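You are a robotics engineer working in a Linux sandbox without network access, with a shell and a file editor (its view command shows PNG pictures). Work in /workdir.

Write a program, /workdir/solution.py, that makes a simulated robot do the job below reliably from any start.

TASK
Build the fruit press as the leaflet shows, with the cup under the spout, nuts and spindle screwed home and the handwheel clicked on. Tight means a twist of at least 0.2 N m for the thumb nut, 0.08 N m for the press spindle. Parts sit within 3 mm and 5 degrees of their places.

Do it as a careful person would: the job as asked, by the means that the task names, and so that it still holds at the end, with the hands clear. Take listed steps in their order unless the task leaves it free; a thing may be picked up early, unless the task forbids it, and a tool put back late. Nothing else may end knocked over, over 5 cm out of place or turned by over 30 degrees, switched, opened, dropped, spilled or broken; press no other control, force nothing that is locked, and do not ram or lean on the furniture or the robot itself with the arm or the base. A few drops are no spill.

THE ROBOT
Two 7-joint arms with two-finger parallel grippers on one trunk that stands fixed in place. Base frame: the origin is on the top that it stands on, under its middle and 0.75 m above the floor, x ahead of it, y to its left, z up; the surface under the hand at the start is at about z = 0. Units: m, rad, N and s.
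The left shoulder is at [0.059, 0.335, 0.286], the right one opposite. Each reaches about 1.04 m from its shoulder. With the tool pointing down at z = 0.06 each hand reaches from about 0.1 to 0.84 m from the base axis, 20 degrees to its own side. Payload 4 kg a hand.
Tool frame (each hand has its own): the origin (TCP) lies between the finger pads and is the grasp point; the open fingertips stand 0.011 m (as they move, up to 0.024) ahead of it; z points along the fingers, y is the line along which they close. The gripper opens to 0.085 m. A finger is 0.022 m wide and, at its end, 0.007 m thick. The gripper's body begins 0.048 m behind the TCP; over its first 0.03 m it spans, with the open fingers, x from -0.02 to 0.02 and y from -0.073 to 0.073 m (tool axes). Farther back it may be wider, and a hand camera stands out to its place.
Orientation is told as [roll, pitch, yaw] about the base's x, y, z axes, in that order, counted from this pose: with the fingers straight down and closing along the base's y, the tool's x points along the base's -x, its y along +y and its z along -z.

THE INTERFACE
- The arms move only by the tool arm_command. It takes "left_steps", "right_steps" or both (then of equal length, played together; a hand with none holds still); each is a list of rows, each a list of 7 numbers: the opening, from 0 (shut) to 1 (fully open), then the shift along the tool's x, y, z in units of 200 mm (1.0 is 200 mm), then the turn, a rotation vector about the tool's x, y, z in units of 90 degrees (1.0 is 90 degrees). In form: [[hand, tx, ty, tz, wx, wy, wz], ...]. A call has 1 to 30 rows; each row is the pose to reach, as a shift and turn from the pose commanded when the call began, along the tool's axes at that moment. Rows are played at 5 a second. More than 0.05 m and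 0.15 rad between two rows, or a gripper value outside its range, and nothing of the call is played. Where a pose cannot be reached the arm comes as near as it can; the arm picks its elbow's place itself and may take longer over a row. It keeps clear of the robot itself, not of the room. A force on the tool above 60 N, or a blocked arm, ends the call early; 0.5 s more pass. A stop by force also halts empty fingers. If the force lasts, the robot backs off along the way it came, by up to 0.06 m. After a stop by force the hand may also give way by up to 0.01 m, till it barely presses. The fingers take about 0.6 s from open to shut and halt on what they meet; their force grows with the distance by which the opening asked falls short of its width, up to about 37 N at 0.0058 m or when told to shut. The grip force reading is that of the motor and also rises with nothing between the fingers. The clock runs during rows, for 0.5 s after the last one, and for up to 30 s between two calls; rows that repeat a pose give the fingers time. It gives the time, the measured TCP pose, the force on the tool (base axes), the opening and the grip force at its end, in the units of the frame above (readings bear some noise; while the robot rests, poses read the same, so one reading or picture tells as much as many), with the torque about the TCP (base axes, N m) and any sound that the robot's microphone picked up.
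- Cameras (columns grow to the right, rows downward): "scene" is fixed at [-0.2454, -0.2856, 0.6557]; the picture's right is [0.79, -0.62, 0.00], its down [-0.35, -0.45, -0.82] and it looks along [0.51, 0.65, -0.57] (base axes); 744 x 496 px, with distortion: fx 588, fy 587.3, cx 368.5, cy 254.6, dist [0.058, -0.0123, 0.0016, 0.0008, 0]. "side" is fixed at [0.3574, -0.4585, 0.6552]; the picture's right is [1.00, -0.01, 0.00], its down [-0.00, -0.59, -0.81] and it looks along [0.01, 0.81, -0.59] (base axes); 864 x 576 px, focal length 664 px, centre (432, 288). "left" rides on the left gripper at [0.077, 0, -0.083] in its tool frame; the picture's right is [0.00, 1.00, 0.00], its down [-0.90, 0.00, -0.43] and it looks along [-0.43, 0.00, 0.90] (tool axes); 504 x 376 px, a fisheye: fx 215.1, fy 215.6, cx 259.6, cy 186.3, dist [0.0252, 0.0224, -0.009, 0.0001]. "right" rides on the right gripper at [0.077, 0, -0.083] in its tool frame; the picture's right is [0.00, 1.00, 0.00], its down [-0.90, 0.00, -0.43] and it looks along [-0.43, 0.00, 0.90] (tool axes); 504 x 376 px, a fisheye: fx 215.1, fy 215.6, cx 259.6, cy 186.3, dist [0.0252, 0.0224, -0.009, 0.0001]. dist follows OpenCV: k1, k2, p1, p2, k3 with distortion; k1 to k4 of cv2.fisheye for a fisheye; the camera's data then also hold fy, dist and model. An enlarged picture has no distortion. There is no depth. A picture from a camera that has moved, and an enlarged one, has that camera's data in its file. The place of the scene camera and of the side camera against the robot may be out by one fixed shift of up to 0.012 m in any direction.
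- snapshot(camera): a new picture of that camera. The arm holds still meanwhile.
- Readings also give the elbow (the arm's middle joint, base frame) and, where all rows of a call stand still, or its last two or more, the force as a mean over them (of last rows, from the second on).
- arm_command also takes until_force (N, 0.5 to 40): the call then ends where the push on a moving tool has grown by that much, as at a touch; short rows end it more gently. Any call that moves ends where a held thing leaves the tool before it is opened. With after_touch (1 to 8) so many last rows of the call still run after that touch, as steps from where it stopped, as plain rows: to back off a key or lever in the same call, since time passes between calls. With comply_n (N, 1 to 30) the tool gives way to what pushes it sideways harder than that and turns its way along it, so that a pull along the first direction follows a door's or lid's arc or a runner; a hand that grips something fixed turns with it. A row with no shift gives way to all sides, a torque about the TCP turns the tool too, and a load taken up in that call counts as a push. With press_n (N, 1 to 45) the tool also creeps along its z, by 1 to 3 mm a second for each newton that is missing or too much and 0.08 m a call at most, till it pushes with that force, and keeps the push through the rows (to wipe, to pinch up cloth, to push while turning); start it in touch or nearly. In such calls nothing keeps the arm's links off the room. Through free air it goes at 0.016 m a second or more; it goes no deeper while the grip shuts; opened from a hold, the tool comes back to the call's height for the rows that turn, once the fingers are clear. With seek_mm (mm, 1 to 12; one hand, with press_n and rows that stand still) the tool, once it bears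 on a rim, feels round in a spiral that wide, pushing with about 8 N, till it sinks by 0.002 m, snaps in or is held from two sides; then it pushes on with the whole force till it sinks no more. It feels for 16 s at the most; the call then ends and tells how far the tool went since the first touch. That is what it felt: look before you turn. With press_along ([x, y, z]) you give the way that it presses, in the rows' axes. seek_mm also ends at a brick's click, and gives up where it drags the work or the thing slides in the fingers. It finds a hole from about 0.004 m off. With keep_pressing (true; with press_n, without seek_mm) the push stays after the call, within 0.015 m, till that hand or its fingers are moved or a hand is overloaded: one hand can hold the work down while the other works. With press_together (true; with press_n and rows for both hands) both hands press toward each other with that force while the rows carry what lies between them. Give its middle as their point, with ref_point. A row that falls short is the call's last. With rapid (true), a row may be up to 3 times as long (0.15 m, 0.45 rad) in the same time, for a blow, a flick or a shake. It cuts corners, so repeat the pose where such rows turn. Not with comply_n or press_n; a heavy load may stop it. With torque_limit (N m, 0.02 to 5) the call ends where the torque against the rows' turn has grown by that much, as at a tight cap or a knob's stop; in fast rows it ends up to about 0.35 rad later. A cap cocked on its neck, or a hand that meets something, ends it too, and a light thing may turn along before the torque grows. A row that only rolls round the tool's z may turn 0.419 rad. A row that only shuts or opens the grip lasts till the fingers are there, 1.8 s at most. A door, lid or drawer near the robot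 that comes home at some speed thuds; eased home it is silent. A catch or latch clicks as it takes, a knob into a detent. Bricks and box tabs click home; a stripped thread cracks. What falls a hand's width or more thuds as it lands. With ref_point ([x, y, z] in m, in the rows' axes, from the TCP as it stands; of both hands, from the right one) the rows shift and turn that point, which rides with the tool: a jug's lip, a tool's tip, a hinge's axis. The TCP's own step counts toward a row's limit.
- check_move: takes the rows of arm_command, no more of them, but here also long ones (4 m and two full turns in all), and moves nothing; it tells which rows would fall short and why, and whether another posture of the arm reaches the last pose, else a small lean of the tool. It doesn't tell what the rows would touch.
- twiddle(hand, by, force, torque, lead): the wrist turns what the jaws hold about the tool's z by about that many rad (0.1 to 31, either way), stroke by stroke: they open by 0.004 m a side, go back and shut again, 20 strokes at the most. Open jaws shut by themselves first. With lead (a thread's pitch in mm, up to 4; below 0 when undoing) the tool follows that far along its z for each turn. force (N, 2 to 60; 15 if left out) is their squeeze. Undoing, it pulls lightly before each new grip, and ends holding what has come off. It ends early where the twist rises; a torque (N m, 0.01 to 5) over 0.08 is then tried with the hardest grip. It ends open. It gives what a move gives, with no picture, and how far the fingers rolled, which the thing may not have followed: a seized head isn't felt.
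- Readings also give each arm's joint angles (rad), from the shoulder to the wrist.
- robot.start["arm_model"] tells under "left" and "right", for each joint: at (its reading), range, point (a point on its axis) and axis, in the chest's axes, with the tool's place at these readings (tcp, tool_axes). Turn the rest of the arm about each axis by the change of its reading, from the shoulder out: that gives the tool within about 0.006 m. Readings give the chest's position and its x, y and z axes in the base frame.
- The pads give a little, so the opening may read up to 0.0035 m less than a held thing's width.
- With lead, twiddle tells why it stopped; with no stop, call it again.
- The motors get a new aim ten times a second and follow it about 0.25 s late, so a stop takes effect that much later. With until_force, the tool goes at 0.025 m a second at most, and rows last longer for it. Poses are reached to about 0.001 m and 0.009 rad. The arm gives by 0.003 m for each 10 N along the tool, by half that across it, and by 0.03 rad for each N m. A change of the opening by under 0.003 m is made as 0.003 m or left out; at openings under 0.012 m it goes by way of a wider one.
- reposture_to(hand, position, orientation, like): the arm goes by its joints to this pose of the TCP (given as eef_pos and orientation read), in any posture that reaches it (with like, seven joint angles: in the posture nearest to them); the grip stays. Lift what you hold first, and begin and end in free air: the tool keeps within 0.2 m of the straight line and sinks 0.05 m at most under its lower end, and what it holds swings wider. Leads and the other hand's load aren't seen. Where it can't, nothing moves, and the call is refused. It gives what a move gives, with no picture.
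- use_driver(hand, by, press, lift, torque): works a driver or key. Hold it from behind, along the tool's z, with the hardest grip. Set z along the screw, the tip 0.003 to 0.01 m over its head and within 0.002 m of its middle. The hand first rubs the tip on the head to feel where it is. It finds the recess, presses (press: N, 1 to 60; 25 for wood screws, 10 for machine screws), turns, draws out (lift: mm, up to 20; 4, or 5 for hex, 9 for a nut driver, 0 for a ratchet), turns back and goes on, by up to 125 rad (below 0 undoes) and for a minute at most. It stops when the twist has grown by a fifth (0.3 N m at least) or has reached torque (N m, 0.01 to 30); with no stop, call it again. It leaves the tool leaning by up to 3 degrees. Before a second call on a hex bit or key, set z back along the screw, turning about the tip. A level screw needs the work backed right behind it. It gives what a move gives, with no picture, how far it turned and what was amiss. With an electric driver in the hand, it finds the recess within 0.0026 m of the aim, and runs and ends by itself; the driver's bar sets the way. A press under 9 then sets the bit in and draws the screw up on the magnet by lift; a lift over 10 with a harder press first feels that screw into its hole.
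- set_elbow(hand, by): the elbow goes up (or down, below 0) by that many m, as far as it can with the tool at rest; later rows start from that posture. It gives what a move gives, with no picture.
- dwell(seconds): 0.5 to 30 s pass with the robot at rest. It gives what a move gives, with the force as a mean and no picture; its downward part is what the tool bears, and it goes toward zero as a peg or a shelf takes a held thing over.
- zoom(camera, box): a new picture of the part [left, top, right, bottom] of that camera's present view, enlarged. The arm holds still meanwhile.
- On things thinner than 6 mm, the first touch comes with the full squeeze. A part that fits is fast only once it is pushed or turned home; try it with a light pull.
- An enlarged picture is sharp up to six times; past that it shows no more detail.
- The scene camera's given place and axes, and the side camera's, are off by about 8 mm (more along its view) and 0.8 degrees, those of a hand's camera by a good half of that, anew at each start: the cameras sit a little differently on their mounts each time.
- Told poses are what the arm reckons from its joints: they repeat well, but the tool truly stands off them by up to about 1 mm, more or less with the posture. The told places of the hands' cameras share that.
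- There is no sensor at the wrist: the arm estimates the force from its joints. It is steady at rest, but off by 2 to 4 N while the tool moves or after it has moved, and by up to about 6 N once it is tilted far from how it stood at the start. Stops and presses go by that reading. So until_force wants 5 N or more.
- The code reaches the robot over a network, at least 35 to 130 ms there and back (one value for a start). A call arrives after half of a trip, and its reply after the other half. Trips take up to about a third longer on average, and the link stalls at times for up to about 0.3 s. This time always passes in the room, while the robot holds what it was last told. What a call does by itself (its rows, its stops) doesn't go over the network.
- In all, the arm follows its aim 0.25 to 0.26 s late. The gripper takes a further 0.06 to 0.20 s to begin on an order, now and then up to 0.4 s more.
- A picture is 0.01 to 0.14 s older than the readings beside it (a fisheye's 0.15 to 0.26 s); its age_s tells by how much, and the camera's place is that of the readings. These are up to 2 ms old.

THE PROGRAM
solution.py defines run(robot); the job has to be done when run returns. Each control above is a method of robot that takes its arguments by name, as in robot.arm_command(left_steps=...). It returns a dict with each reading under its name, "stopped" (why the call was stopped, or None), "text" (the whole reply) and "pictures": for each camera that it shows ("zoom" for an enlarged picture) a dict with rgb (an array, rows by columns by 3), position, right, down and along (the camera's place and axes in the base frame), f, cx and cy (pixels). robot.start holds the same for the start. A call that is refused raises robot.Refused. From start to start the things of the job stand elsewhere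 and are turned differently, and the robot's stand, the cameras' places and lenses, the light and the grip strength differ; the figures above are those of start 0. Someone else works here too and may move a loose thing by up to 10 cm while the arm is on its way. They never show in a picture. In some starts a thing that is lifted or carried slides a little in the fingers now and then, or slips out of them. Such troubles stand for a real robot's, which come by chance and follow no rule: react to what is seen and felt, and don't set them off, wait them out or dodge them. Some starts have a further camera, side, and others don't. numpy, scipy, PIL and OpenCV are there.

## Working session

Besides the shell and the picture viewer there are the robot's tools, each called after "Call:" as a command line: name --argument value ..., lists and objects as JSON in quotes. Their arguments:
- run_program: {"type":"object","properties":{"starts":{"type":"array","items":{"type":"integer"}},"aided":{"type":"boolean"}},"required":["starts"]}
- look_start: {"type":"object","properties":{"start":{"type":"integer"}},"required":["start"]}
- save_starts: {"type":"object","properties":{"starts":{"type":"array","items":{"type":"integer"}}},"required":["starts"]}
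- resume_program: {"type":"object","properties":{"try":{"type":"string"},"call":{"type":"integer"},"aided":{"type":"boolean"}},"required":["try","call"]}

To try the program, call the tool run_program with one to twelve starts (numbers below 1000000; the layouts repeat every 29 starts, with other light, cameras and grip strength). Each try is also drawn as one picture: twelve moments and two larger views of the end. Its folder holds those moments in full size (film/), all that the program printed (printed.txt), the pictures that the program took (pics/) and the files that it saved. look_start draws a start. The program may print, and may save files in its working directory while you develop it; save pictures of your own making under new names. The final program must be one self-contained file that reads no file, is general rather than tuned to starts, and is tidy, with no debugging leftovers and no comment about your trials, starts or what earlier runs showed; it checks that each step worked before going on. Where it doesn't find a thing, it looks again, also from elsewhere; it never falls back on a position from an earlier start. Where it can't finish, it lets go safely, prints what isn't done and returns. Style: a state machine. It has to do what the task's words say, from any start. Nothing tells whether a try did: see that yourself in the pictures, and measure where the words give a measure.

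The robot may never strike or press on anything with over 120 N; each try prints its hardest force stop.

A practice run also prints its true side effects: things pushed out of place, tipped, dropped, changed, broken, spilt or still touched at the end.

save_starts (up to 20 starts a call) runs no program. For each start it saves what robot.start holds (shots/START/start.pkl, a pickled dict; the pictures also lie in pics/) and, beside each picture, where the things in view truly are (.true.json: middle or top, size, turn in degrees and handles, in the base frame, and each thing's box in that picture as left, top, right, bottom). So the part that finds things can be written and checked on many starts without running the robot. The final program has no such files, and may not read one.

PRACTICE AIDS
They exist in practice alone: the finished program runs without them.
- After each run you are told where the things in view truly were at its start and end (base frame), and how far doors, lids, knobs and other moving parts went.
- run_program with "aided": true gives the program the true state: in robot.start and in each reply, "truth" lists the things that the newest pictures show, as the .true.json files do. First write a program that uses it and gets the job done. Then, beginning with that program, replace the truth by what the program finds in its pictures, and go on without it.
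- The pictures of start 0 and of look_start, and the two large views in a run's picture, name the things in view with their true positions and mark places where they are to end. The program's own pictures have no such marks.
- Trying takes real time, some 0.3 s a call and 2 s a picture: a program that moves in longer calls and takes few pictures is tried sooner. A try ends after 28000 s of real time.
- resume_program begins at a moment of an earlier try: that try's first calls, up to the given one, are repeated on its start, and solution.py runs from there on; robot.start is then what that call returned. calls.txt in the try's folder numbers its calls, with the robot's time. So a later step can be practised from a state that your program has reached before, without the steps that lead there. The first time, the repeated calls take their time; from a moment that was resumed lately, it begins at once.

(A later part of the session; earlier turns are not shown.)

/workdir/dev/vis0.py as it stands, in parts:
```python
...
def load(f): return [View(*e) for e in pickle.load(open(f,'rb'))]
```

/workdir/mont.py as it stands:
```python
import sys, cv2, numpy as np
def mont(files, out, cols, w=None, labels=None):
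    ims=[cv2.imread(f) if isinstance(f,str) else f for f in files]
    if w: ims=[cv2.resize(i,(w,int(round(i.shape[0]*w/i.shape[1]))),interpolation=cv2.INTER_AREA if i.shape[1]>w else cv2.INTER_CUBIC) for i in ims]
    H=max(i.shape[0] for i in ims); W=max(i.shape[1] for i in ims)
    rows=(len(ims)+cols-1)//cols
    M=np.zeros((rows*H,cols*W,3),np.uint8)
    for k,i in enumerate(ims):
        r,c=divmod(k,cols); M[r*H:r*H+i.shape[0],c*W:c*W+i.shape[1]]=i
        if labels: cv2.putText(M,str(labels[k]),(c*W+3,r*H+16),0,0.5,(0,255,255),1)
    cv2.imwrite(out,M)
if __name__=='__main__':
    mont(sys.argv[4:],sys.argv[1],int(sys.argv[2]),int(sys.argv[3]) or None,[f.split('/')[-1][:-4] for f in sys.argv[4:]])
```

```bash
cd /workdir && cat dev/vis0.py && cat dev/m2.py && cat dev/m4.py
```

```text
"""dimension-measuring tools (development only)"""
import os, numpy as np, cv2, pickle, sys
from scipy.spatial.transform import Rotation as Rot
sys.path.insert(0,'/workdir')
from mont import mont
np.set_printoptions(precision=3,suppress=True,linewidth=160)
def frame(p=(0,0,0),R=None):
    T=np.eye(4); T[:3,3]=p
    if R is not None: T[:3,:3]=R
    return T
def twist(x): return frame(x[:3],Rot.from_rotvec(x[3:6]).as_matrix())
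def flat(x,y,yaw,z=0): return twist([x,y,z,0,0,yaw])
def apply(T,P): return np.asarray(P)@T[:3,:3].T+T[:3,3]
inv=np.linalg.inv
FIX={'left':np.zeros(6),'right':np.zeros(6)}
MOUNT=frame([0.0768,0,-0.0825],np.array([[0,-0.90268,-0.43031],[1,0,0],[0,-0.43031,0.90268]]))
class View:
    def __init__(s,hand,pic,rd=None):
        s.hand=hand; s.rgb=pic['rgb']; s.f=pic['f']; s.c=np.array([pic['cx'],pic['cy']]); s.tag=pic.get('tag'); s.rd=rd
        u,_,vt=np.linalg.svd(np.array([pic['right'],pic['down'],pic['along']]).T)
        s.told=frame(pic['position'],u@vt); s.own=np.zeros(6)
        mode=os.environ.get('MODE','c')
        if rd is not None and mode!='a':
            R=s.told[:3,:3]@MOUNT[:3,:3].T if mode=='c' else Rot.from_euler('xyz',rd[hand+'_orientation']).as_matrix()@np.diag([-1,1,-1.])
            s.tool=frame(rd[hand+'_eef_pos'],R); s.told=s.tool@MOUNT
        s.img=cv2.GaussianBlur(s.rgb.astype(np.float32),(0,0),0.8)
    def T(s,fix=None): return s.told@twist((FIX[s.hand] if fix is None else fix)+s.own)
    def proj(s,P,T=None):
        c=apply(inv(s.T() if T is None else T),P); return s.c+s.f*c[...,:2]/c[...,2:]
    def back(s,uv,z):
        T=s.T(); d=T[:3,:3]@np.append((np.array(uv,float)-s.c)/s.f,1); return T[:3,3]+d*(z-T[2,3])/d[2]
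class Shape:
    def __init__(s): s.P=[];s.D=[];s.tubes=[];s.solids=[]
    def ring(s,r,z,c=(0,0),a0=0,a1=360,n=40):
        a=np.radians(a0+(a1-a0)*(np.arange(n)+.5)/n)
        s.P.append(np.c_[c[0]+r*np.cos(a),c[1]+r*np.sin(a),np.full(n,z)]); s.D.append(np.c_[-np.sin(a),np.cos(a),0*a]); return s
    def seg(s,a,b,n=8):
        a,b=np.array(a,float),np.array(b,float); t=(np.arange(n)[:,None]+1)/(n+1)
        s.P.append(a+(b-a)*t); s.D.append(np.tile((b-a)/np.linalg.norm(b-a),(n,1))); return s
    def poly(s,pts,z,n=8):
        for a,b in zip(pts,np.roll(pts,-1,0)): s.seg([*a,z],[*b,z],n)
        return s
    def tube(s,r,z0,z1,c=(0,0),n=8): s.tubes.append((r,z0,z1,np.array(c,float),n)); return s
    def prism(s,pts,z0,z1):
        pts=np.array(pts,float); e=np.roll(pts,-1,0)-pts; n=np.c_[e[:,1],-e[:,0]]; n/=np.linalg.norm(n,axis=1)[:,None]
        if (n*(pts-pts.mean(0))).sum()<0: n=-n
        s.solids.append(np.r_[np.c_[n,0*n[:,0],(n*pts).sum(1)],[[0,0,1,z1],[0,0,-1,-z0]]]); return s
    def cyl(s,r,z0,z1,c=(0,0)): return s.prism(ngon(24,r)+c,z0,z1)
    def points(s,eye):
        P,D=list(s.P),list(s.D)
        for r,z0,z1,c,n in s.tubes:
            e=eye[:2]-c; a=np.arctan2(e[1],e[0]); b=np.arccos(min(r/np.linalg.norm(e),1))
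            for t in (a-b,a+b):
                P.append(np.c_[np.tile(c+r*np.array([np.cos(t),np.sin(t)]),(n,1)),z0+(z1-z0)*(np.arange(n)+1)/(n+1)]); D.append(np.tile([0,0,1.],(n,1)))
        return np.concatenate(P),np.concatenate(D)
    def hidden(s,P,eye,shrink=0.5):
        out=np.zeros(len(P),bool)
        for H in s.solids:
            a=P@H[:,:3].T-H[:,3]+shrink; b=(eye-P)@H[:,:3].T; t=-a/np.where(abs(b)<1e-9,1e-9,b)
            out|=np.where(b<0,t,0).max(1).clip(0)<np.where(b>=0,t,1).min(1)
        return out
def ngon(n,r,a0=0): a=np.radians(a0)+2*np.pi*np.arange(n)/n; return r*np.c_[np.cos(a),np.sin(a)]
def hexa(ap,a0=0): return ngon(6,ap/np.cos(np.pi/6),a0)
def rect(x0,x1,y0,y1): return np.array([[x0,y0],[x1,y0],[x1,y1],[x0,y1]],float)
def rot2(pts,a): a=np.radians(a); return np.array(pts)@np.array([[np.cos(a),np.sin(a)],[-np.sin(a),np.cos(a)]])
def search(v,uv,nrm,reach):
    k=np.arange(-reach-1,reach+1.01,0.5); tan=nrm[:,::-1]*[1,-1]; prof=0
    for o in (-1.5,0,1.5):
        g=(uv+o*tan)[:,None]+k[None,:,None]*nrm[:,None]; prof=prof+cv2.remap(v.img,g.astype(np.float32),None,cv2.INTER_CUBIC,borderMode=cv2.BORDER_REPLICATE)/3
    G=np.linalg.norm(prof[:,2:]-prof[:,:-2],axis=2); k=k[1:-1]
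    pk=(G[:,1:-1]>=G[:,2:])&(G[:,1:-1]>G[:,:-2]); sc=np.where(pk,G[:,1:-1]*np.exp(-0.5*(k[1:-1]/(0.8*reach))**2),0); j=sc.argmax(1)+1; i=np.arange(len(uv))
    a,b,c=G[i,j-1],G[i,j],G[i,j+1]
    return k[j]+0.25*(a-c)/np.minimum(a-2*b+c,-1e-6),np.where(sc.max(1)>0,b,0)
def dimfit(views,build,x,free,reaches=(12,8,5,3,2,2,2),cams=(),own=None,show=True,minG=3):
    """build(x)->(Shape in mm, T); x dict"""
    x=dict(x)
    for reach in reaches:
        S,T=build(x); obs=[]
        for v in views:
            eye=apply(inv(T),v.T()[:3,3])*1000; P,D=S.points(eye)
            uv=v.proj(apply(T,P/1000)); d=v.proj(apply(T,(P+0.1*D)/1000))-uv; d/=np.linalg.norm(d,axis=1)[:,None]+1e-12; nrm=d[:,::-1]*[1,-1]
            ok=~S.hidden(P,eye)&(uv>3).all(1)&(uv<np.array(v.rgb.shape[1::-1])-4).all(1)
            o,g=search(v,uv,nrm,reach); ok&=g>minG
            obs.append((v,eye,ok,uv+o[:,None]*nrm,nrm,np.minimum(g/15,1)))
        def res(z):
            y=dict(x); y.update(zip(free,z)); S,T=build(y); fx={h:z[len(free)+6*i:][:6]/1000 for i,h in enumerate(cams)}; out=[]
            for v,eye,ok,t,nrm,w in obs: out.append((((v.proj(apply(T,S.points(eye)[0]/1000),v.T(fx.get(v.hand)))-t)*nrm).sum(1))[ok])
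            return np.concatenate(out)
        z=np.r_[[x[k] for k in free],*[FIX[h]*1000 for h in cams]]; w0=np.concatenate([o[5][o[2]] for o in obs])
        r=res(z); J=np.array([(res(z+1e-3*e)-r)/1e-3 for e in np.eye(len(z))]).T; dz=0*z
        for it in range(8):
            w=w0/(1+((r+J@dz)/(reach*0.25))**2); H=J.T@(J*w[:,None])+1e-3*np.eye(len(z)); dz=-np.linalg.solve(H,J.T@(w*r))
        z=z+dz; x.update(zip(free,z)); r=r+J@dz
        for i,h in enumerate(cams): FIX[h]=z[len(free)+6*i:][:6]/1000
        if own is not None and reach<=5:   # let each view shift a little
            S,T=build(x)
            for v,eye,ok,t,nrm,w in obs:
                P=apply(T,S.points(eye)[0]/1000)
                def rr(o): v.own=np.r_[o/1000,0,0,0]; return ((v.proj(P)-t)*nrm).sum(1)[ok]
                o=v.own[:3]*1000; r0=rr(o); Jo=np.array([(rr(o+1e-3*e)-r0)/1e-3 for e in np.eye(3)]).T; ww=w[ok]/(1+(r0/(reach*.25))**2)
                rr(o-np.linalg.solve(Jo.T@(Jo*ww[:,None])+np.eye(3)*own,Jo.T@(ww*r0)+own*o))
    if show: print({k:round(float(x[k]),2) for k in free},'med %.2f px'%np.median(abs(r)),len(r),{h:FIX[h]*1000 for h in cams})
    return x
def draw(v,build,x,scale=1,crop=None):
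    S,T=build(x); eye=apply(inv(T),v.T()[:3,3])*1000; P,D=S.points(eye); uv=v.proj(apply(T,P/1000))[~S.hidden(P,eye)]
    im=cv2.resize(np.ascontiguousarray(v.rgb[...,::-1]),None,fx=scale,fy=scale,interpolation=cv2.INTER_CUBIC)
    for u in uv: cv2.circle(im,tuple(int(a) for a in np.round(((u+.5)*scale-.5)*16)),12,(255,0,255),-1,cv2.LINE_AA,4)
    return im
def ortho(v,T,z,half,ppm=5,c=(0,0),grid=10):
    g=np.arange(-half*ppm,half*ppm+1)/ppm; X,Y=np.meshgrid(g+c[0],-g+c[1]); P=apply(T,np.stack([X,Y,0*X+z],-1)/1000)
    im=cv2.remap(np.ascontiguousarray(v.rgb[...,::-1]),v.proj(P).astype(np.float32),None,cv2.INTER_CUBIC)
    for a in range(-int(half//grid)*grid,int(half)+1,grid):
        for b in range(-int(half//grid)*grid,int(half)+1,grid): cv2.circle(im,(int((a+half)*ppm),int((b+half)*ppm)),1,(0,0,255) if a*b==0 else (255,255,0),-1)
    return im
def load(f): return [View(*e) for e in pickle.load(open(f,'rb'))]
from vis0 import *
V=load('/workdir/runs/007_start5/ex3.pkl')
def stand(x):
    S=Shape(); a,b,t,w=x['a'],x['b'],x['t'],x['w']
    for z in (x['h'],x['h0']):
        S.seg([-b,-a+12,z],[-b,a-12,z],20)
        for s in (1,-1):
            S.seg([-b+12,s*a,z],[b-12,s*a,z],14).seg([b,s*(a-12),z],[b,s*(w+3),z],6).seg([b+3,s*w,z],[t-12,s*w,z],6)
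        S.seg([t,-w+12,z],[t,w-12,z],6)
    for s in (1,-1):
        c=(0,s*x['py'])
        S.tube(x['pr'],60,x['pz'],c,12).tube(x['sr'],x['pz']+2,199,c,5).cyl(x['pr'],0,x['pz'],c).ring(x['pr'],x['pz'],c,n=10).cyl(x['sr'],0,200,c).ring(x['tr'],x['tz'],c,n=10)
    S.ring(x['R'],x['H'],n=90).ring(x['R'],x['H0'],n=90).cyl(x['R'],x['H0'],x['H']).prism(rect(-b,b,-a,a),0,x['h']).prism(rect(0,t,-w,w),0,x['h'])
    S.ring(x['cr'],x['cz'],(x['cx'],0),n=30).ring(x['ci'],x['cz'],(x['cx'],0),n=30)
    return S,flat(x['x']/1000,x['y']/1000,np.radians(x['yaw']))
if __name__=='__main__':
    x=dict(x=437,y=73.5,yaw=183,a=100,b=70,t=130,w=33,h=10,h0=0.5,R=69,H=58,H0=54,pr=7,py=83,pz=170,sr=4,cr=25,ci=22,cz=15,cx=96,tr=3,tz=201)
    SV=[v for v in V if v.tag in('stand','postR')]
    x=dimfit(SV,stand,x,['x','y','yaw'],reaches=(24,20,16,14,10,8,8,6,6),cams=('left','right'))
    x=dimfit(SV,stand,x,[k for k in x if k not in('h0',)],reaches=(6,4,4,3,3,2,2),cams=('left','right'))
    x=dimfit(SV,stand,x,[k for k in x if k not in('h0',)],reaches=(4,4,3,3,2,2,2),cams=('left','right'),own=20)
    for v in SV: print(v.hand[0],v.own[:3]*1000,end='; ')
    pickle.dump((FIX,x),open('fix5.pkl','wb'))
    mont([draw(V[k],stand,x) for k in (15,27,28)],'../tmp/m.png',3)
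from vis0 import *
V=load('/workdir/runs/007_start5/ex3.pkl')
FIX['left']=np.array([3.24,0.73,7.53,-3.3,-1.36,4.15])/1000; FIX['right']=np.array([-3.09,-2.44,0.64,-0.89,1.56,4.1])/1000
def tagged(*t): return [v for v in V if v.tag in t]
def pose(x): return flat(x['x']/1000,x['y']/1000,np.radians(x.get('yaw',0)))
def pan(x):
    S=Shape()
    S.ring(x['R'],x['H'],a0=14,a1=346,n=80).ring(x['Ri'],x['H'],a0=14,a1=346,n=80).ring(x['R'],x['z0'],a0=20,a1=340,n=60).poly(hexa(x['ap']),x['hz'],10)
    for k in range(6):
        S.poly(rot2(rect(x['l0'],x['l1'],-x['lw'],x['lw']),30+60*k),x['lz'],3)
        S.poly(rot2([[x['t0'],0],[x['t1'],-x['tw']],[x['t1'],x['tw']]],60*k),x['tz'],3)
    for s in (1,-1): S.seg([64,s*x['so'],x['sz']],[x['sx'],s*x['so'],x['sz']]).seg([64,s*x['si'],x['sz']],[x['sx'],s*x['si'],x['sz']]).seg([x['sx'],s*x['si'],x['sz']],[x['sx'],s*x['so'],x['sz']],2)
    for k in range(1,24): S.prism(rot2(rect(x['Ri'],x['R']-.6,-8.2,8.2),15*k),0,x['H'])
    return S,pose(x)
if __name__=='__main__':
    x=dict(x=456.5,y=356,yaw=140+90,R=62,Ri=58,H=23,z0=0,ap=34,hz=18,l0=47,l1=50,lw=12,lz=18,t0=42,t1=50,tw=5,tz=18,so=11,si=9,sz=18,sx=87)
    P=tagged('pan'); c=P[0].back((246,294),0.023); s=P[0].back((412,97),0.018); x.update(x=c[0]*1000,y=c[1]*1000,yaw=np.degrees(np.arctan2(*(s-c)[1::-1])))
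    x=dimfit(P,pan,x,['x','y','yaw'],reaches=(6,4,3))
    x=dimfit(P,pan,x,list(x),reaches=(4,4,3,3,2,2,2),own=20)
    mont([ortho(P[0],pose(x),x['hz'],50,7,(42,0),5),draw(P[3],pan,x,1.4)],'../tmp/m.png',2)
```

```bash
cd /workdir && cat dev/m5.py dev/f1.py mont.py; ls tmp runs runs/007_start5 | head -80; ls shots/0 shots/0/pics; cat shots/0/pics/000_scene.true.json | head -60
```

```text
from m4 import *
ims=[]
def go(vs,b,x,first,skip=(),show=(0,),r0=(14,10,6,4)):
    x=dimfit(vs,b,x,first,reaches=r0,show=False)
    print(b.__name__,end=' '); x=dimfit(vs,b,x,[k for k in x if k not in skip],reaches=(5,4,3,3,2,2,2),own=20)
    for k in show: ims.append(draw(vs[k],b,x))
    return x
def hoop(x): return Shape().poly(hexa(x['o']),x['H']).poly(hexa(x['i']),x['H']).poly(hexa(x['o']),x['z0']).prism(hexa(x['o']),x['z0'],x['H']),pose(x)
best=min(((np.median([0]),a) for a in (0,)))
go(tagged('hoop'),hoop,dict(x=158,y=150,yaw=-81+30,o=48.5,i=36,H=16,z0=0),['x','y','yaw'],show=(2,))
def cup(x): return Shape().ring(x['R'],x['H']).ring(x['Ri'],x['H']).tube(x['R'],0,x['H']).cyl(x['R'],0,x['H']).ring(x['R'],x['z0']),pose(x)
go(tagged('cup'),cup,dict(x=194,y=294,R=21,Ri=18.5,H=39,z0=0),['x','y'],show=(2,))
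def plunger(x): return Shape().ring(x['R'],x['H']).ring(x['R'],x['z0']).ring(x['rt'],x['T'],n=20).tube(x['r'],15,76).cyl(x['R'],x['z0'],x['H']).cyl(x['r'],0,77),pose(x)
go(tagged('plunger'),plunger,dict(x=447,y=-131,R=34,H=10,z0=2,r=8,rt=7.5,T=78),['x','y'],show=(4,))
def yoke(x):
    S=Shape().poly(rect(-x['l'],x['l'],-x['w'],x['w']),x['H'],16).poly(rect(-x['l'],x['l'],-x['w'],x['w']),x['z0'],16).prism(rect(-x['l'],x['l'],-x['w'],x['w']),x['z0'],x['H']).ring(x['R'],x['B']).ring(x['Ri'],x['B']).cyl(x['R'],0,x['B'])
    for s in (1,-1): S.ring(x['hr'],x['H'],(s*x['hx'],0),n=14)
    return S,pose(x)
go(tagged('yoke','bush'),yoke,dict(x=154,y=-106,yaw=-109,l=99,w=15,H=16,z0=0,R=12,Ri=7,B=20,hr=4.5,hx=83),['x','y','yaw'],show=(2,3))
def nut(x): return Shape().ring(x['R'],x['H']).ring(x['Ri'],x['H'],n=20).tube(x['R'],0,x['H']).cyl(x['R'],0,x['H']).ring(x['R'],x['z0']),pose(x)
go(tagged('nut'),nut,dict(x=269,y=36,R=13.7,Ri=4.2,H=16,z0=0),['x','y'],show=(2,))
def holder(x): return Shape().ring(x['R'],x['H']).ring(x['Ri'],x['H'],n=20).tube(x['R'],0,x['H']).cyl(x['R'],0,x['H']).ring(x['R'],x['z0']),pose(x)
H=tagged('holder'); c=H[1].back((220,388),0.03)*1000; print(c)
go(H,holder,dict(x=c[0],y=c[1],R=23,Ri=7,H=30,z0=0),['x','y','H','R'],show=(4,),r0=(30,20,14,10,6))
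def wheel(x):
    S=Shape(); a=np.linspace(0,2*np.pi,64,endpoint=False); r=x['R']+x['dr']*np.cos(8*a); pts=np.c_[r*np.cos(a),r*np.sin(a)]
    return S.poly(pts,x['H'],1).poly(pts,x['z0'],1).cyl(x['R']-1,0,x['H']).ring(x['r'],x['T']),pose(x)
go(tagged('wheel'),wheel,dict(x=560,y=-362,yaw=116,R=26,dr=1,H=15,z0=0,r=11,T=18),['x','y','yaw'],show=(4,))
def spindle(x):
    S=Shape().ring(x['R'],x['h0'],n=24).ring(x['R'],x['h1'],n=24).tube(x['R'],x['h0'],x['h1']).cyl(x['R'],x['h0'],x['h1']).tube(x['rt'],x['z0']+2,x['h0']).tube(x['rp'],x['h1'],x['z1']-3).cyl(x['rt'],x['z0'],x['h0']).cyl(x['rp'],x['h1'],x['z1']).ring(x['rt']-1.5,x['z0'],n=10).ring(x['rp']-1.5,x['z1'],n=10)
    return S,pose(x)@twist([0,0,.014,0,np.pi/2,0])
for yaw in (-35+180,):
  go(tagged('spindle'),spindle,dict(x=493,y=-244,yaw=yaw,R=14,h0=-3,h1=13,z0=-27,z1=27,rt=5.5,rp=5),['x','y','yaw'],show=(0,4))
def rack(x):
    S=Shape().poly(rect(-x['a'],x['a'],-x['b'],x['b']),x['h'],14).prism(rect(-x['a'],x['a'],-x['b'],x['b']),0,x['h'])
    for i in (-1,1):
        for j in (-1,0,1):
            r=rect(-x['w'],x['w'],-x['t'],x['t'])+[i*x['dx'],j*x['dy']]; S.poly(r,x['H'],4).prism(r,10,x['H'])
            for c in r: S.seg([*c,35],[*c,80],5)
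    return S,pose(x)
go(tagged('rack'),rack,dict(x=299,y=-197.5,yaw=-95,a=64,b=58,h=11,w=18,t=4,dx=36,dy=40,H=82),['x','y','yaw'],show=(1,3))
mont(ims,'../tmp/m.png',4,420)
from vis0 import *
FIX['left']=np.array([3.24,0.6,7.8,-3.3,-1.36,4.15])/1000; FIX['right']=np.array([-3.09,-1.75,-0.8,-0.89,1.56,4.1])/1000
L=pickle.load(open('/workdir/runs/008_start5/ex4.pkl','rb'))
V=[View(*e) for e in L if e[1].get('tag')=='fing']
def pad(x,v):
    S=Shape(); g=x['g']/2
    for s in (1,-1):
        y=lambda d:x['y']+s*(g+d); w=x['w']; z1=x['z']; z0=z1-x['l']
        S.seg([w,y(x['a']),z0],[w,y(x['a']),z1],14).seg([w,y(x['t']),z0],[w,y(x['t']),z1],14).seg([w,y(1),z1],[w,y(7),z1],4).seg([w,y(1),z0],[w,y(7),z0],4)
    return S,v.tool
if __name__=='__main__':
  ims=[]
  for v in V:
    g=v.rd[v.hand+'_finger_gap']*1000
    z=np.interp(g,[0,8,25,51,85],[24,24,23.5,20.5,11])
    x=dict(g=g,y=0,w=11,z=z,l=37.5,a=1,t=7.3)
    x=dimfit([v],lambda x:pad(x,v),x,['y','z'],reaches=(10,8,6),show=False)
    print(v.hand,g,round(v.f),end=' ')
    x=dimfit([v],lambda x:pad(x,v),x,['y','z','l','a','t'],reaches=(4,3,2,2))
    ims.append(draw(v,lambda x:pad(x,v),x))
  mont([ims[i] for i in (0,5,11)],'../tmp/m.png',3)
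import sys, cv2, numpy as np
def mont(files, out, cols, w=None, labels=None):
    ims=[cv2.imread(f) if isinstance(f,str) else f for f in files]
    if w: ims=[cv2.resize(i,(w,int(round(i.shape[0]*w/i.shape[1]))),interpolation=cv2.INTER_AREA if i.shape[1]>w else cv2.INTER_CUBIC) for i in ims]
    H=max(i.shape[0] for i in ims); W=max(i.shape[1] for i in ims)
    rows=(len(ims)+cols-1)//cols
    M=np.zeros((rows*H,cols*W,3),np.uint8)
    for k,i in enumerate(ims):
        r,c=divmod(k,cols); M[r*H:r*H+i.shape[0],c*W:c*W+i.shape[1]]=i
        if labels: cv2.putText(M,str(labels[k]),(c*W+3,r*H+16),0,0.5,(0,255,255),1)
    cv2.imwrite(out,M)
if __name__=='__main__':
    mont(sys.argv[4:],sys.argv[1],int(sys.argv[2]),int(sys.argv[3]) or None,[f.split('/')[-1][:-4] for f in sys.argv[4:]])
runs:
002_start0
003_start5
004_start5
005_start5
006_start5
007_start5
008_start5
009_start5

runs/007_start5:
calls.txt
ex3.pkl
film
film.png
pics
printed.txt
solution.py

tmp:
m.png
ref_left.png
ref_right.png
shots/0:
pics
start.pkl

shots/0/pics:
000_left.json
000_left.png
000_left.true.json
000_right.json
000_right.png
000_right.true.json
000_scene.json
000_scene.png
000_scene.true.json
000_side.json
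000_side.png
000_side.true.json
{"time_s": 0.0, "things": [{"name": "press stand", "centre": [0.359, 0.338, 0.101], "size": [0.2, 0.2, 0.201], "yaw": -92.0, "tilt": 0, "foot_top_z": [0.0, 0.201], "box": [359, 155, 485, 308]}, {"name": "juice cup", "centre": [0.421, 0.64, 0.02], "size": [0.042, 0.042, 0.039], "yaw": 78.0, "tilt": 0, "foot_top_z": [0.0, 0.039], "box": [331, 182, 351, 206]}, {"name": "juice pan", "centre": [0.422, 0.52, 0.012], "size": [0.124, 0.149, 0.023], "yaw": -90.0, "tilt": 0, "foot_top_z": [0.0, 0.023], "box": [343, 198, 409, 238]}, {"name": "oak stave", "centre": [0.247, 0.113, 0.047], "size": [0.036, 0.008, 0.07], "yaw": -78.0, "tilt": 0, "foot_top_z": [0.012, 0.082], "box": [443, 326, 470, 370]}, {"name": "oak stave", "centre": [0.263, 0.043, 0.047], "size": [0.036, 0.008, 0.07], "yaw": -78.0, "tilt": 0, "foot_top_z": [0.012, 0.082], "box": [486, 348, 516, 394]}, {"name": "oak stave", "centre": [0.286, 0.122, 0.047], "size": [0.036, 0.008, 0.07], "yaw": -78.0, "tilt": 0, "foot_top_z": [0.012, 0.082], "box": [459, 311, 484, 356]}, {"name": "oak stave", "centre": [0.302, 0.051, 0.047], "size": [0.036, 0.008, 0.07], "yaw": -78.0, "tilt": 0, "foot_top_z": [0.012, 0.082], "box": [501, 333, 530, 378]}, {"name": "oak stave", "centre": [0.325, 0.13, 0.047], "size": [0.036, 0.008, 0.07], "yaw": -78.0, "tilt": 0, "foot_top_z": [0.012, 0.082], "box": [473, 298, 498, 341]}, {"name": "oak stave", "centre": [0.341, 0.06, 0.047], "size": [0.036, 0.008, 0.07], "yaw": -78.0, "tilt": 0, "foot_top_z": [0.012, 0.082], "box": [515, 318, 543, 362]}, {"name": "basket hoop", "centre": [0.143, 0.601, 0.008], "size": [0.097, 0.112, 0.016], "yaw": 161.0, "tilt": 0, "foot_top_z": [0.0, 0.016], "box": [210, 232, 241, 268]}, {"name": "press plunger", "centre": [0.441, 0.156, 0.039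], "size": [0.068, 0.068, 0.078], "yaw": -93.0, "tilt": 0, "foot_top_z": [0.0, 0.078], "box": [496, 268, 537, 319]}, {"name": "press yoke", "centre": [0.134, 0.153, 0.01], "size": [0.198, 0.03, 0.02], "yaw": 108.0, "tilt": 0, "foot_top_z": [0.0, 0.02], "box": [344, 359, 445, 430]}, {"name": "thumb nut", "centre": [0.448, 0.71, 0.008], "size": [0.028, 0.027, 0.016], "yaw": -26.0, "tilt": 0, "foot_top_z": [0.0, 0.016], "box": [326, 178, 338, 188]}, {"name": "thumb nut", "centre": [0.205, 0.414, 0.008], "size": [0.028, 0.027, 0.016], "yaw": -140.0, "tilt": 0, "foot_top_z": [0.0, 0.016], "box": [313, 276, 326, 290]}, {"name": "press spindle", "centre": [0.514, 0.014, 0.014], "size": [0.028, 0.028, 0.054], "yaw": -62.0, "tilt": 90, "foot_top_z": [0.0, 0.028], "box": [599, 316, 636, 335]}, {"name": "handwheel", "centre": [0.598, 0.013, 0.009], "size": [0.054, 0.054, 0.018], "yaw": -113.0, "tilt": 0, "foot_top_z": [0.0, 0.018], "box": [627, 296, 665, 323]}]}
```

View /workdir/start0/pics/000_side.png

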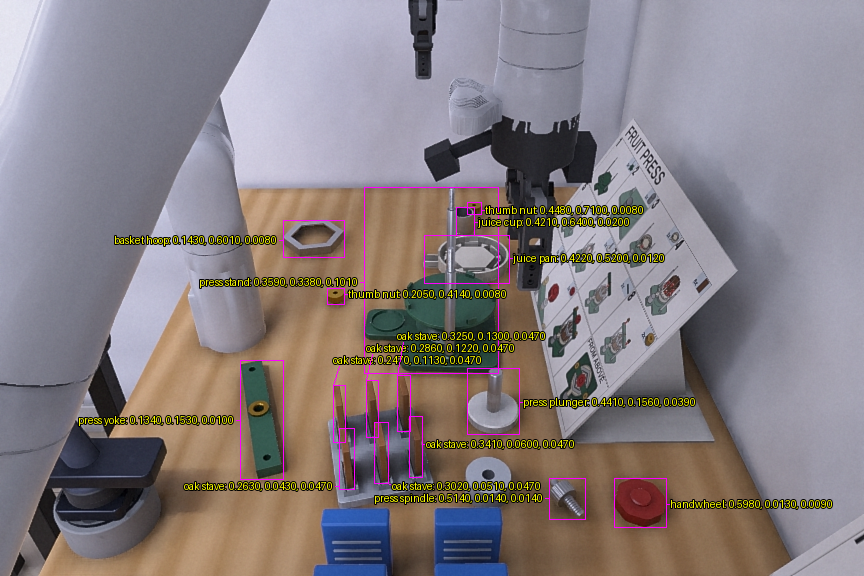

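View /workdir/start0/pics/000_scene.png

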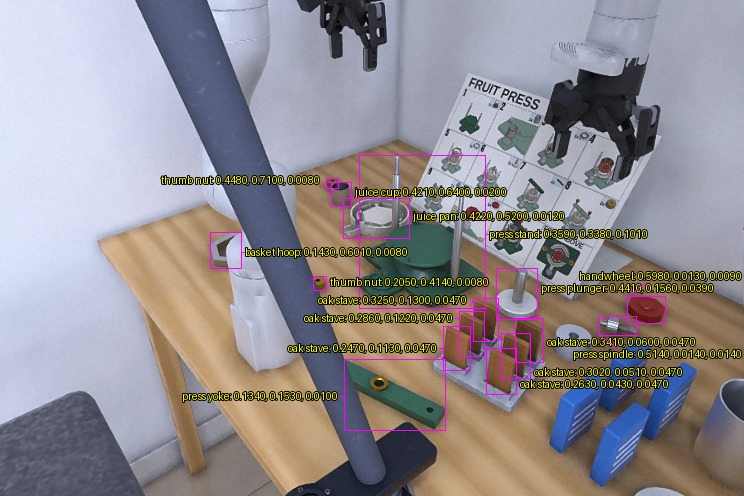

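```bash
cd /workdir && cat > dev/lay.py <<'EOF'
import json,glob,numpy as np,cv2,sys,pickle
sys.path.insert(0,'/workdir')
from mont import mont
def truth(n):
    T={}
    for f in glob.glob(f'/workdir/shots/{n}/pics/*.true.json'):
        for t in json.load(open(f))['things']:
            T[(t['name'],tuple(np.round(t['centre'],2)))]=t
    return list(T.values())
if __name__=='__main__':
  ims=[]
  for n in range(20):
    im=np.full((330,480,3),255,np.uint8)
    P=lambda x,y:(int(240+ (0.25-y)*330),int(290-x*330))
    for y in(.33,-.33):
        cv2.circle(im,P(.06,y),15,(0,0,0),1); cv2.circle(im,P(.06,y),int(.245*330),(200,200,200),1); cv2.circle(im,P(.06,y),int(.72*330),(200,200,200),1)
    cv2.circle(im,P(0,0),16,(0,0,0),-1)
    for t in truth(n):
        c=t['centre']; s=t['size']; a=np.radians(t['yaw'])
        if t['tilt']>45: s=[s[2],s[0]]
        R=np.array([[np.cos(a),-np.sin(a)],[np.sin(a),np.cos(a)]])
        pts=np.array([P(*(R@[i*s[0]/2,j*s[1]/2]+c[:2])) for i,j in((1,1),(1,-1),(-1,-1),(-1,1))])
        cv2.polylines(im,[pts],True,(255,0,0),1); 
        if 'stave' not in t['name']: cv2.putText(im,t['name'].split()[-1][:4],P(c[0],c[1]+.03),0,.35,(0,0,200))
    ims.append(im)
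  mont(ims,'/workdir/tmp/m.png',4,None,list(range(20)))
EOF
python3 dev/lay.py; ls runs/008_start5/pics | head -40
```

```text
000_left.json
000_left.png
000_right.json
000_right.png
000_scene.json
000_scene.png
000_side.json
000_side.png
007_zoom.json
007_zoom.png
011_zoom.json
011_zoom.png
014_zoom.json
014_zoom.png
018_zoom.json
018_zoom.png
022_zoom.json
022_zoom.png
025_zoom.json
025_zoom.png
029_zoom.json
029_zoom.png
032_zoom.json
032_zoom.png
036_zoom.json
036_zoom.png
039_zoom.json
039_zoom.png
043_zoom.json
043_zoom.png
047_zoom.json
047_zoom.png
051_zoom.json
051_zoom.png
055_zoom.json
055_zoom.png
057_zoom.json
057_zoom.png
060_zoom.json
060_zoom.png
```

View /workdir/tmp/m.png

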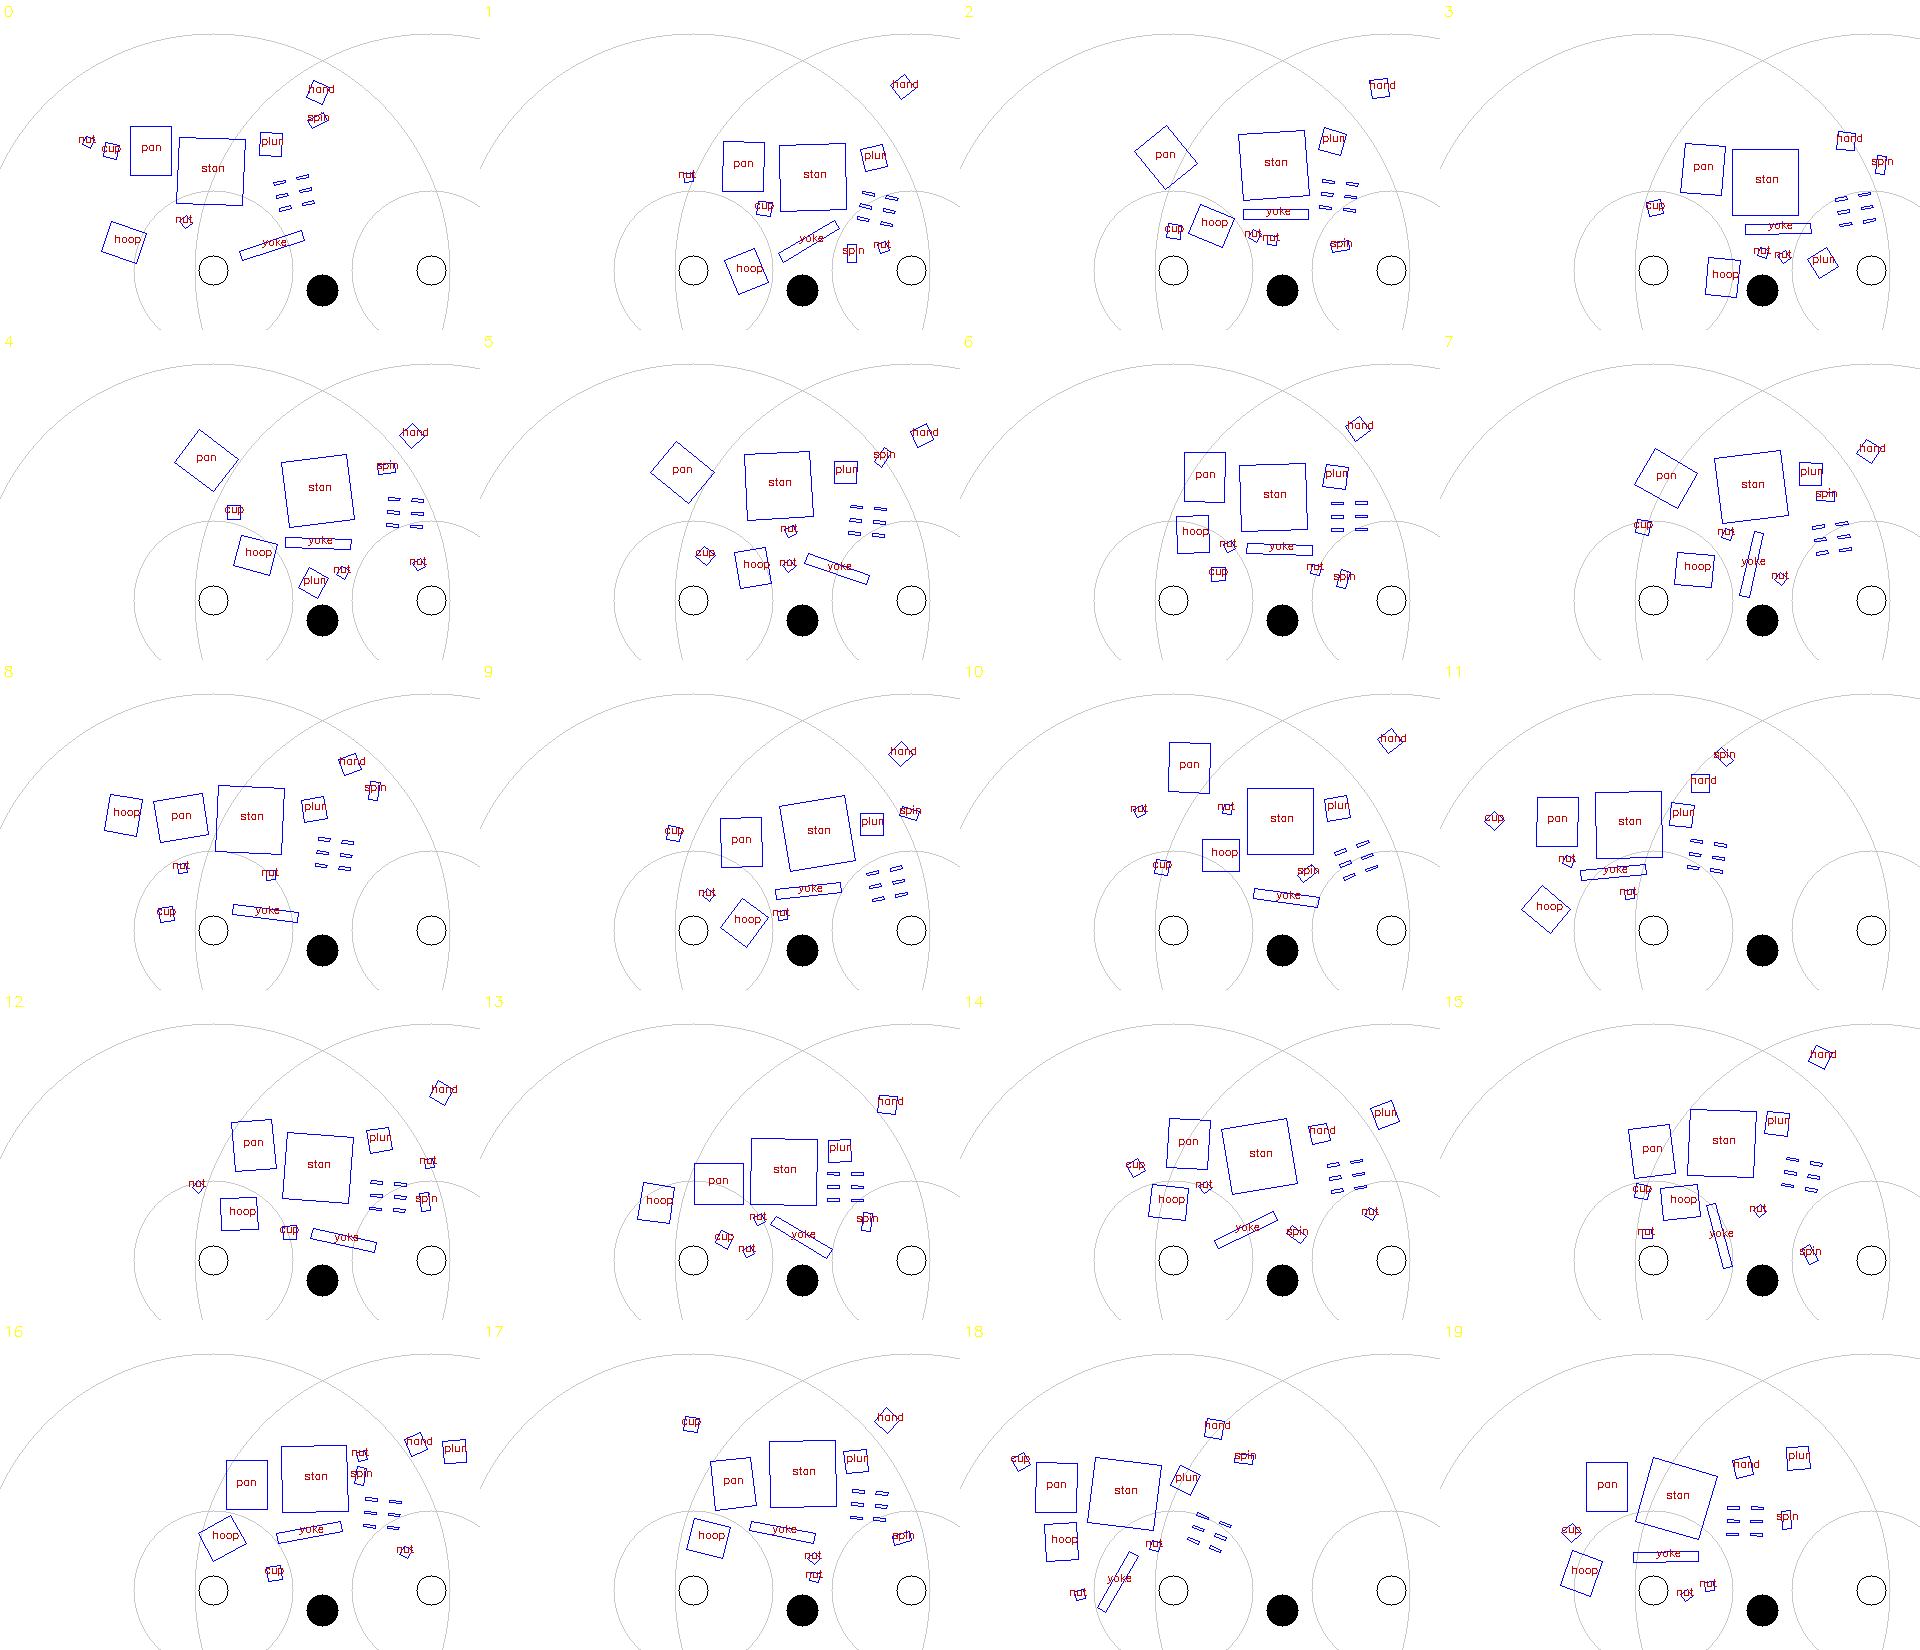

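```bash
cd /workdir && cat > dev/chk.py <<'EOF'
import pickle,numpy as np,sys
sys.path.insert(0,'/workdir/dev')
from lay import truth
np.set_printoptions(precision=3,suppress=True,linewidth=200)
for n in range(20):
    s=pickle.load(open(f'/workdir/shots/{n}/start.pkl','rb'))
    T=truth(n)
    m=s['arm_model']
    if n==0: print(s.keys()); print(m['left']); print(s['pictures']['left'].keys()); print(s['text'][:1500])
    p=s['pictures']['left']
    print(n,sorted({t['foot_top_z'][0] for t in T}),len(T),s['left_eef_pos'],s['right_eef_pos'],np.array(s['left_joint angles']),np.array(s['right_joint angles']),list(s['pictures'])[-1],round(p['f'],1),p['rgb'].shape[:2])
EOF
python3 dev/chk.py
```

```text
dict_keys(['stopped', 'text', 'time_s', 'left_eef_pos', 'left_orientation', 'left_force', 'left_wrist_torque', 'left_finger_gap', 'left_finger_force', 'left_joint angles', 'left_elbow', 'right_eef_pos', 'right_orientation', 'right_force', 'right_wrist_torque', 'right_finger_gap', 'right_finger_force', 'right_joint angles', 'right_elbow', 'chest position', 'chest axes', 'pictures', 'arm_model'])
{'at': [-0.22794, 0.04398, 0.30316, 1.62734, -0.01326, 1.47236, -2.60927], 'range': [[-3.05433, 3.05433], [-2.19911, 2.19911], [-3.05433, 3.05433], [0.03491, 2.53073], [-3.05433, 3.05433], [-2.04204, 2.04204], [-3.05433, 3.05433]], 'point': [[0.06, 0.33, -0.1283], [0.0588, 0.3352, 0.0], [0.0664, 0.3435, 0.2102], [0.0786, 0.3401, 0.4203], [0.2606, 0.4399, 0.3997], [0.3515, 0.4932, 0.3893], [0.3516, 0.493, 0.2218]], 'axis': [[0.0, 0.0, -1.0], [-0.2259, 0.9741, 0.0], [0.0429, 0.0099, 0.999], [-0.5061, 0.8624, 0.0131], [0.8576, 0.5048, -0.0985], [-0.5073, 0.8618, 0.0], [-0.0002, -0.0001, -1.0]], 'slides': [False, False, False, False, False, False, False], 'tcp': [0.3515, 0.493, 0.0798], 'tool_axes':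 [[-1.0, 0.0002, 0.0002], [0.0002, 1.0, -0.0001], [-0.0002, -0.0001, -1.0]]}
dict_keys(['position', 'right', 'down', 'along', 'f', 'cx', 'cy', 'fy', 'dist', 'model', 'age_s', 'rgb'])
time_s: 0.0
left_eef_pos: [0.3514, 0.4927, 0.3656]
left_orientation: [0.0, 0.0, 0.0]
left_force: [0.0, 0.0, 0.0]
left_wrist_torque: [0.0, 0.0, 0.0]
left_finger_gap: 0.0852
left_finger_force: 0.0
left_joint angles: [-0.229, 0.044, 0.304, 1.627, -0.014, 1.473, -2.609]
left_elbow: [0.079, 0.3399, 0.7061]
right_eef_pos: [0.451, 0.0901, 0.298]
right_orientation: [0.0, 0.0, 0.0]
right_force: [0.0, 0.0, 0.0]
right_wrist_torque: [0.0, 0.0, 0.0]
right_finger_gap: 0.0852
right_finger_force: 0.1
right_joint angles: [0.819, 0.665, 0.0, 0.937, 0.0, 1.539, 2.323]
right_elbow: [0.2409, -0.1441, 0.6172]
chest position: [-0.0001, 0.0001, 0.2859]
chest axes: [[1.0, 0.0, 0.0], [0.0, 1.0, 0.0], [0.0, 0.0, 1.0]]
0 [0.0, 0.012] 16 [0.3514, 0.4927, 0.3656] [0.451, 0.0901, 0.298] [-0.229  0.044  0.304  1.627 -0.014  1.473 -2.609] [0.819 0.665 0.    0.937 0.    1.539 2.323] side 215.1 (376, 504)
1 [0.0, 0.012] 16 [0.4523, 0.0828, 0.3419] [0.4978, -0.3497, 0.287] [ 0.34   0.389 -0.344  1.283  0.129  1.491  2.471] [ 0.695  0.496  1.164  1.552 -0.461  1.398 -2.635] side 215.1 (376, 504)
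2 [0.0, 0.012] 16 [0.3692, 0.0736, 0.3564] [0.4923, -0.2301, 0.2734] [ 0.442  0.23  -0.325  1.449  0.073  1.473  2.377] [-0.442  0.581 -1.112  1.511  0.527  1.377  2.435] side 215.1 (376, 504)
3 [0.0, 0.012] 16 [0.4591, -0.0253, 0.3681] [0.4263, -0.5195, 0.3619] [ 0.63   0.567 -0.208  0.901  0.112  1.684  2.347] [ 0.024  0.262  0.686  1.428 -0.166  1.51  -2.489] side 215.1 (376, 504)
4 [0.0, 0.012] 16 [0.459, 0.0294, 0.3683] [0.4566, -0.2946, 0.2911] [ 0.572  0.461 -0.129  1.066  0.058  1.616  2.456] [-0.775  0.675 -1.513  1.613  0.675  1.501  2.365] side 215.1 (376, 504)
5 [0.0, 0.012] 16 [0.3587, 0.1151, 0.3615] [0.4755, -0.2628, 0.2739] [ 0.312  0.148 -0.365  1.532  0.052  1.468  2.456] [-0.6    0.593 -1.25   1.581  0.569  1.386  2.435] side 215.1 (376, 504)
6 [0.0, 0.012] 16 [0.4416, 0.128, 0.3141] [0.4242, -0.1772, 0.3048] [ 0.154  0.339 -0.469  1.464  0.154  1.375  2.512] [-0.202  0.311 -0.799  1.595  0.227  1.33   2.515] side 215.1 (376, 504)
7 [0.0, 0.012] 16 [0.4404, 0.1315, 0.2618] [0.462, -0.2853, 0.3346] [ 0.11   0.379 -0.518  1.595  0.195  1.222  2.475] [-0.721  0.564 -1.405  1.482  0.555  1.559  2.478] side 215.1 (376, 504)
8 [0.0, 0.012] 16 [0.4474, 0.5304, 0.3582] [0.375, -0.0266, 0.3124] [ 0.023  0.333  0.737  1.361 -0.222  1.529 -2.447] [ 0.709  0.316 -0.077  1.461  0.024  1.365  2.354] side 215.1 (376, 504)
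9 [0.0, 0.012] 16 [0.4523, 0.0817, 0.3136] [0.4852, -0.4232, 0.2614] [ 0.321  0.403 -0.37   1.358  0.143  1.405  2.454] [ 0.393  0.429  0.897  1.613 -0.347  1.269 -2.578] side 215.1 (376, 504)
10 [0.0, 0.012] 16 [0.4353, 0.1493, 0.2669] [0.4234, -0.1801, 0.3229] [-0.007  0.363 -0.628  1.623  0.223  1.229  2.475] [-0.332  0.347 -0.998  1.553  0.293  1.401  2.45 ] side 215.1 (376, 504)
11 [0.0, 0.012] 16 [0.4416, 0.6084, 0.3019] [0.3723, 0.0521, 0.2893] [-0.382  0.41   0.387  1.377 -0.154  1.386 -2.372] [ 0.899  0.457  0.026  1.319 -0.01   1.365  2.267] side 215.1 (376, 504)
12 [0.0, 0.012] 16 [0.4217, 0.1841, 0.3665] [0.4912, -0.2327, 0.27] [-0.01   0.218 -0.501  1.45   0.105  1.501  2.653] [-0.436  0.564 -1.073  1.525  0.503  1.353  2.459] side 215.1 (376, 504)
13 [0.0, 0.012] 16 [0.4196, 0.1879, 0.2744] [0.4233, -0.1791, 0.3059] [-0.094  0.278 -0.6    1.696  0.166  1.218  2.595] [-0.211  0.307 -0.803  1.599  0.225  1.33   2.519] side 215.1 (376, 504)
14 [0.0, 0.012] 16 [0.4066, 0.2154, 0.2882] [0.447, -0.109, 0.2731] [-0.265  0.227 -0.714  1.724  0.157  1.248  2.655] [ 0.119  0.419 -0.59   1.515  0.239  1.279  2.407] side 215.1 (376, 504)
15 [0.0, 0.012] 16 [0.4491, 0.3065, 0.3304] [0.3716, -0.0586, 0.3414] [-0.827  0.553 -1.456  1.539  0.55   1.536  2.512] [ 0.571  0.253 -0.188  1.459  0.047  1.435  2.381] side 215.1 (376, 504)
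16 [0.0, 0.012] 16 [0.4343, 0.1513, 0.2798] [0.477, -0.261, 0.3077] [ 0.098  0.319 -0.466  1.602  0.148  1.255  2.552] [-0.602  0.576 -1.292  1.497  0.555  1.482  2.449] side 215.1 (376, 504)
17 [0.0, 0.012] 16 [0.4374, 0.1421, 0.3118] [0.4585, -0.2923, 0.2719] [ 0.072  0.323 -0.538  1.504  0.168  1.36   2.52 ] [-0.761  0.709 -1.508  1.651  0.712  1.468  2.325] side 215.1 (376, 504)
18 [0.0, 0.012] 16 [0.4125, 0.5512, 0.3033] [0.3761, 0.0082, 0.3182] [-0.182  0.281  0.51   1.569 -0.14   1.328 -2.433] [ 0.819  0.372  0.005  1.36  -0.002  1.41   2.325] side 215.1 (376, 504)
19 [0.0, 0.012] 16 [0.4529, 0.5143, 0.3617] [0.3741, 0.0377, 0.298] [ 0.005  0.314  0.644  1.358 -0.187  1.531 -2.519] [ 0.867  0.429  0.009  1.337 -0.003  1.377  2.285] side 215.1 (376, 504)
```

```bash
cd /workdir && python3 mont.py tmp/m.png 4 480 $(for i in 1 2 3 4 6 8 9 10 11 12 13 14 15 16 17 18; do echo shots/$i/pics/000_scene.png; done)
```

```text
(no output)
```

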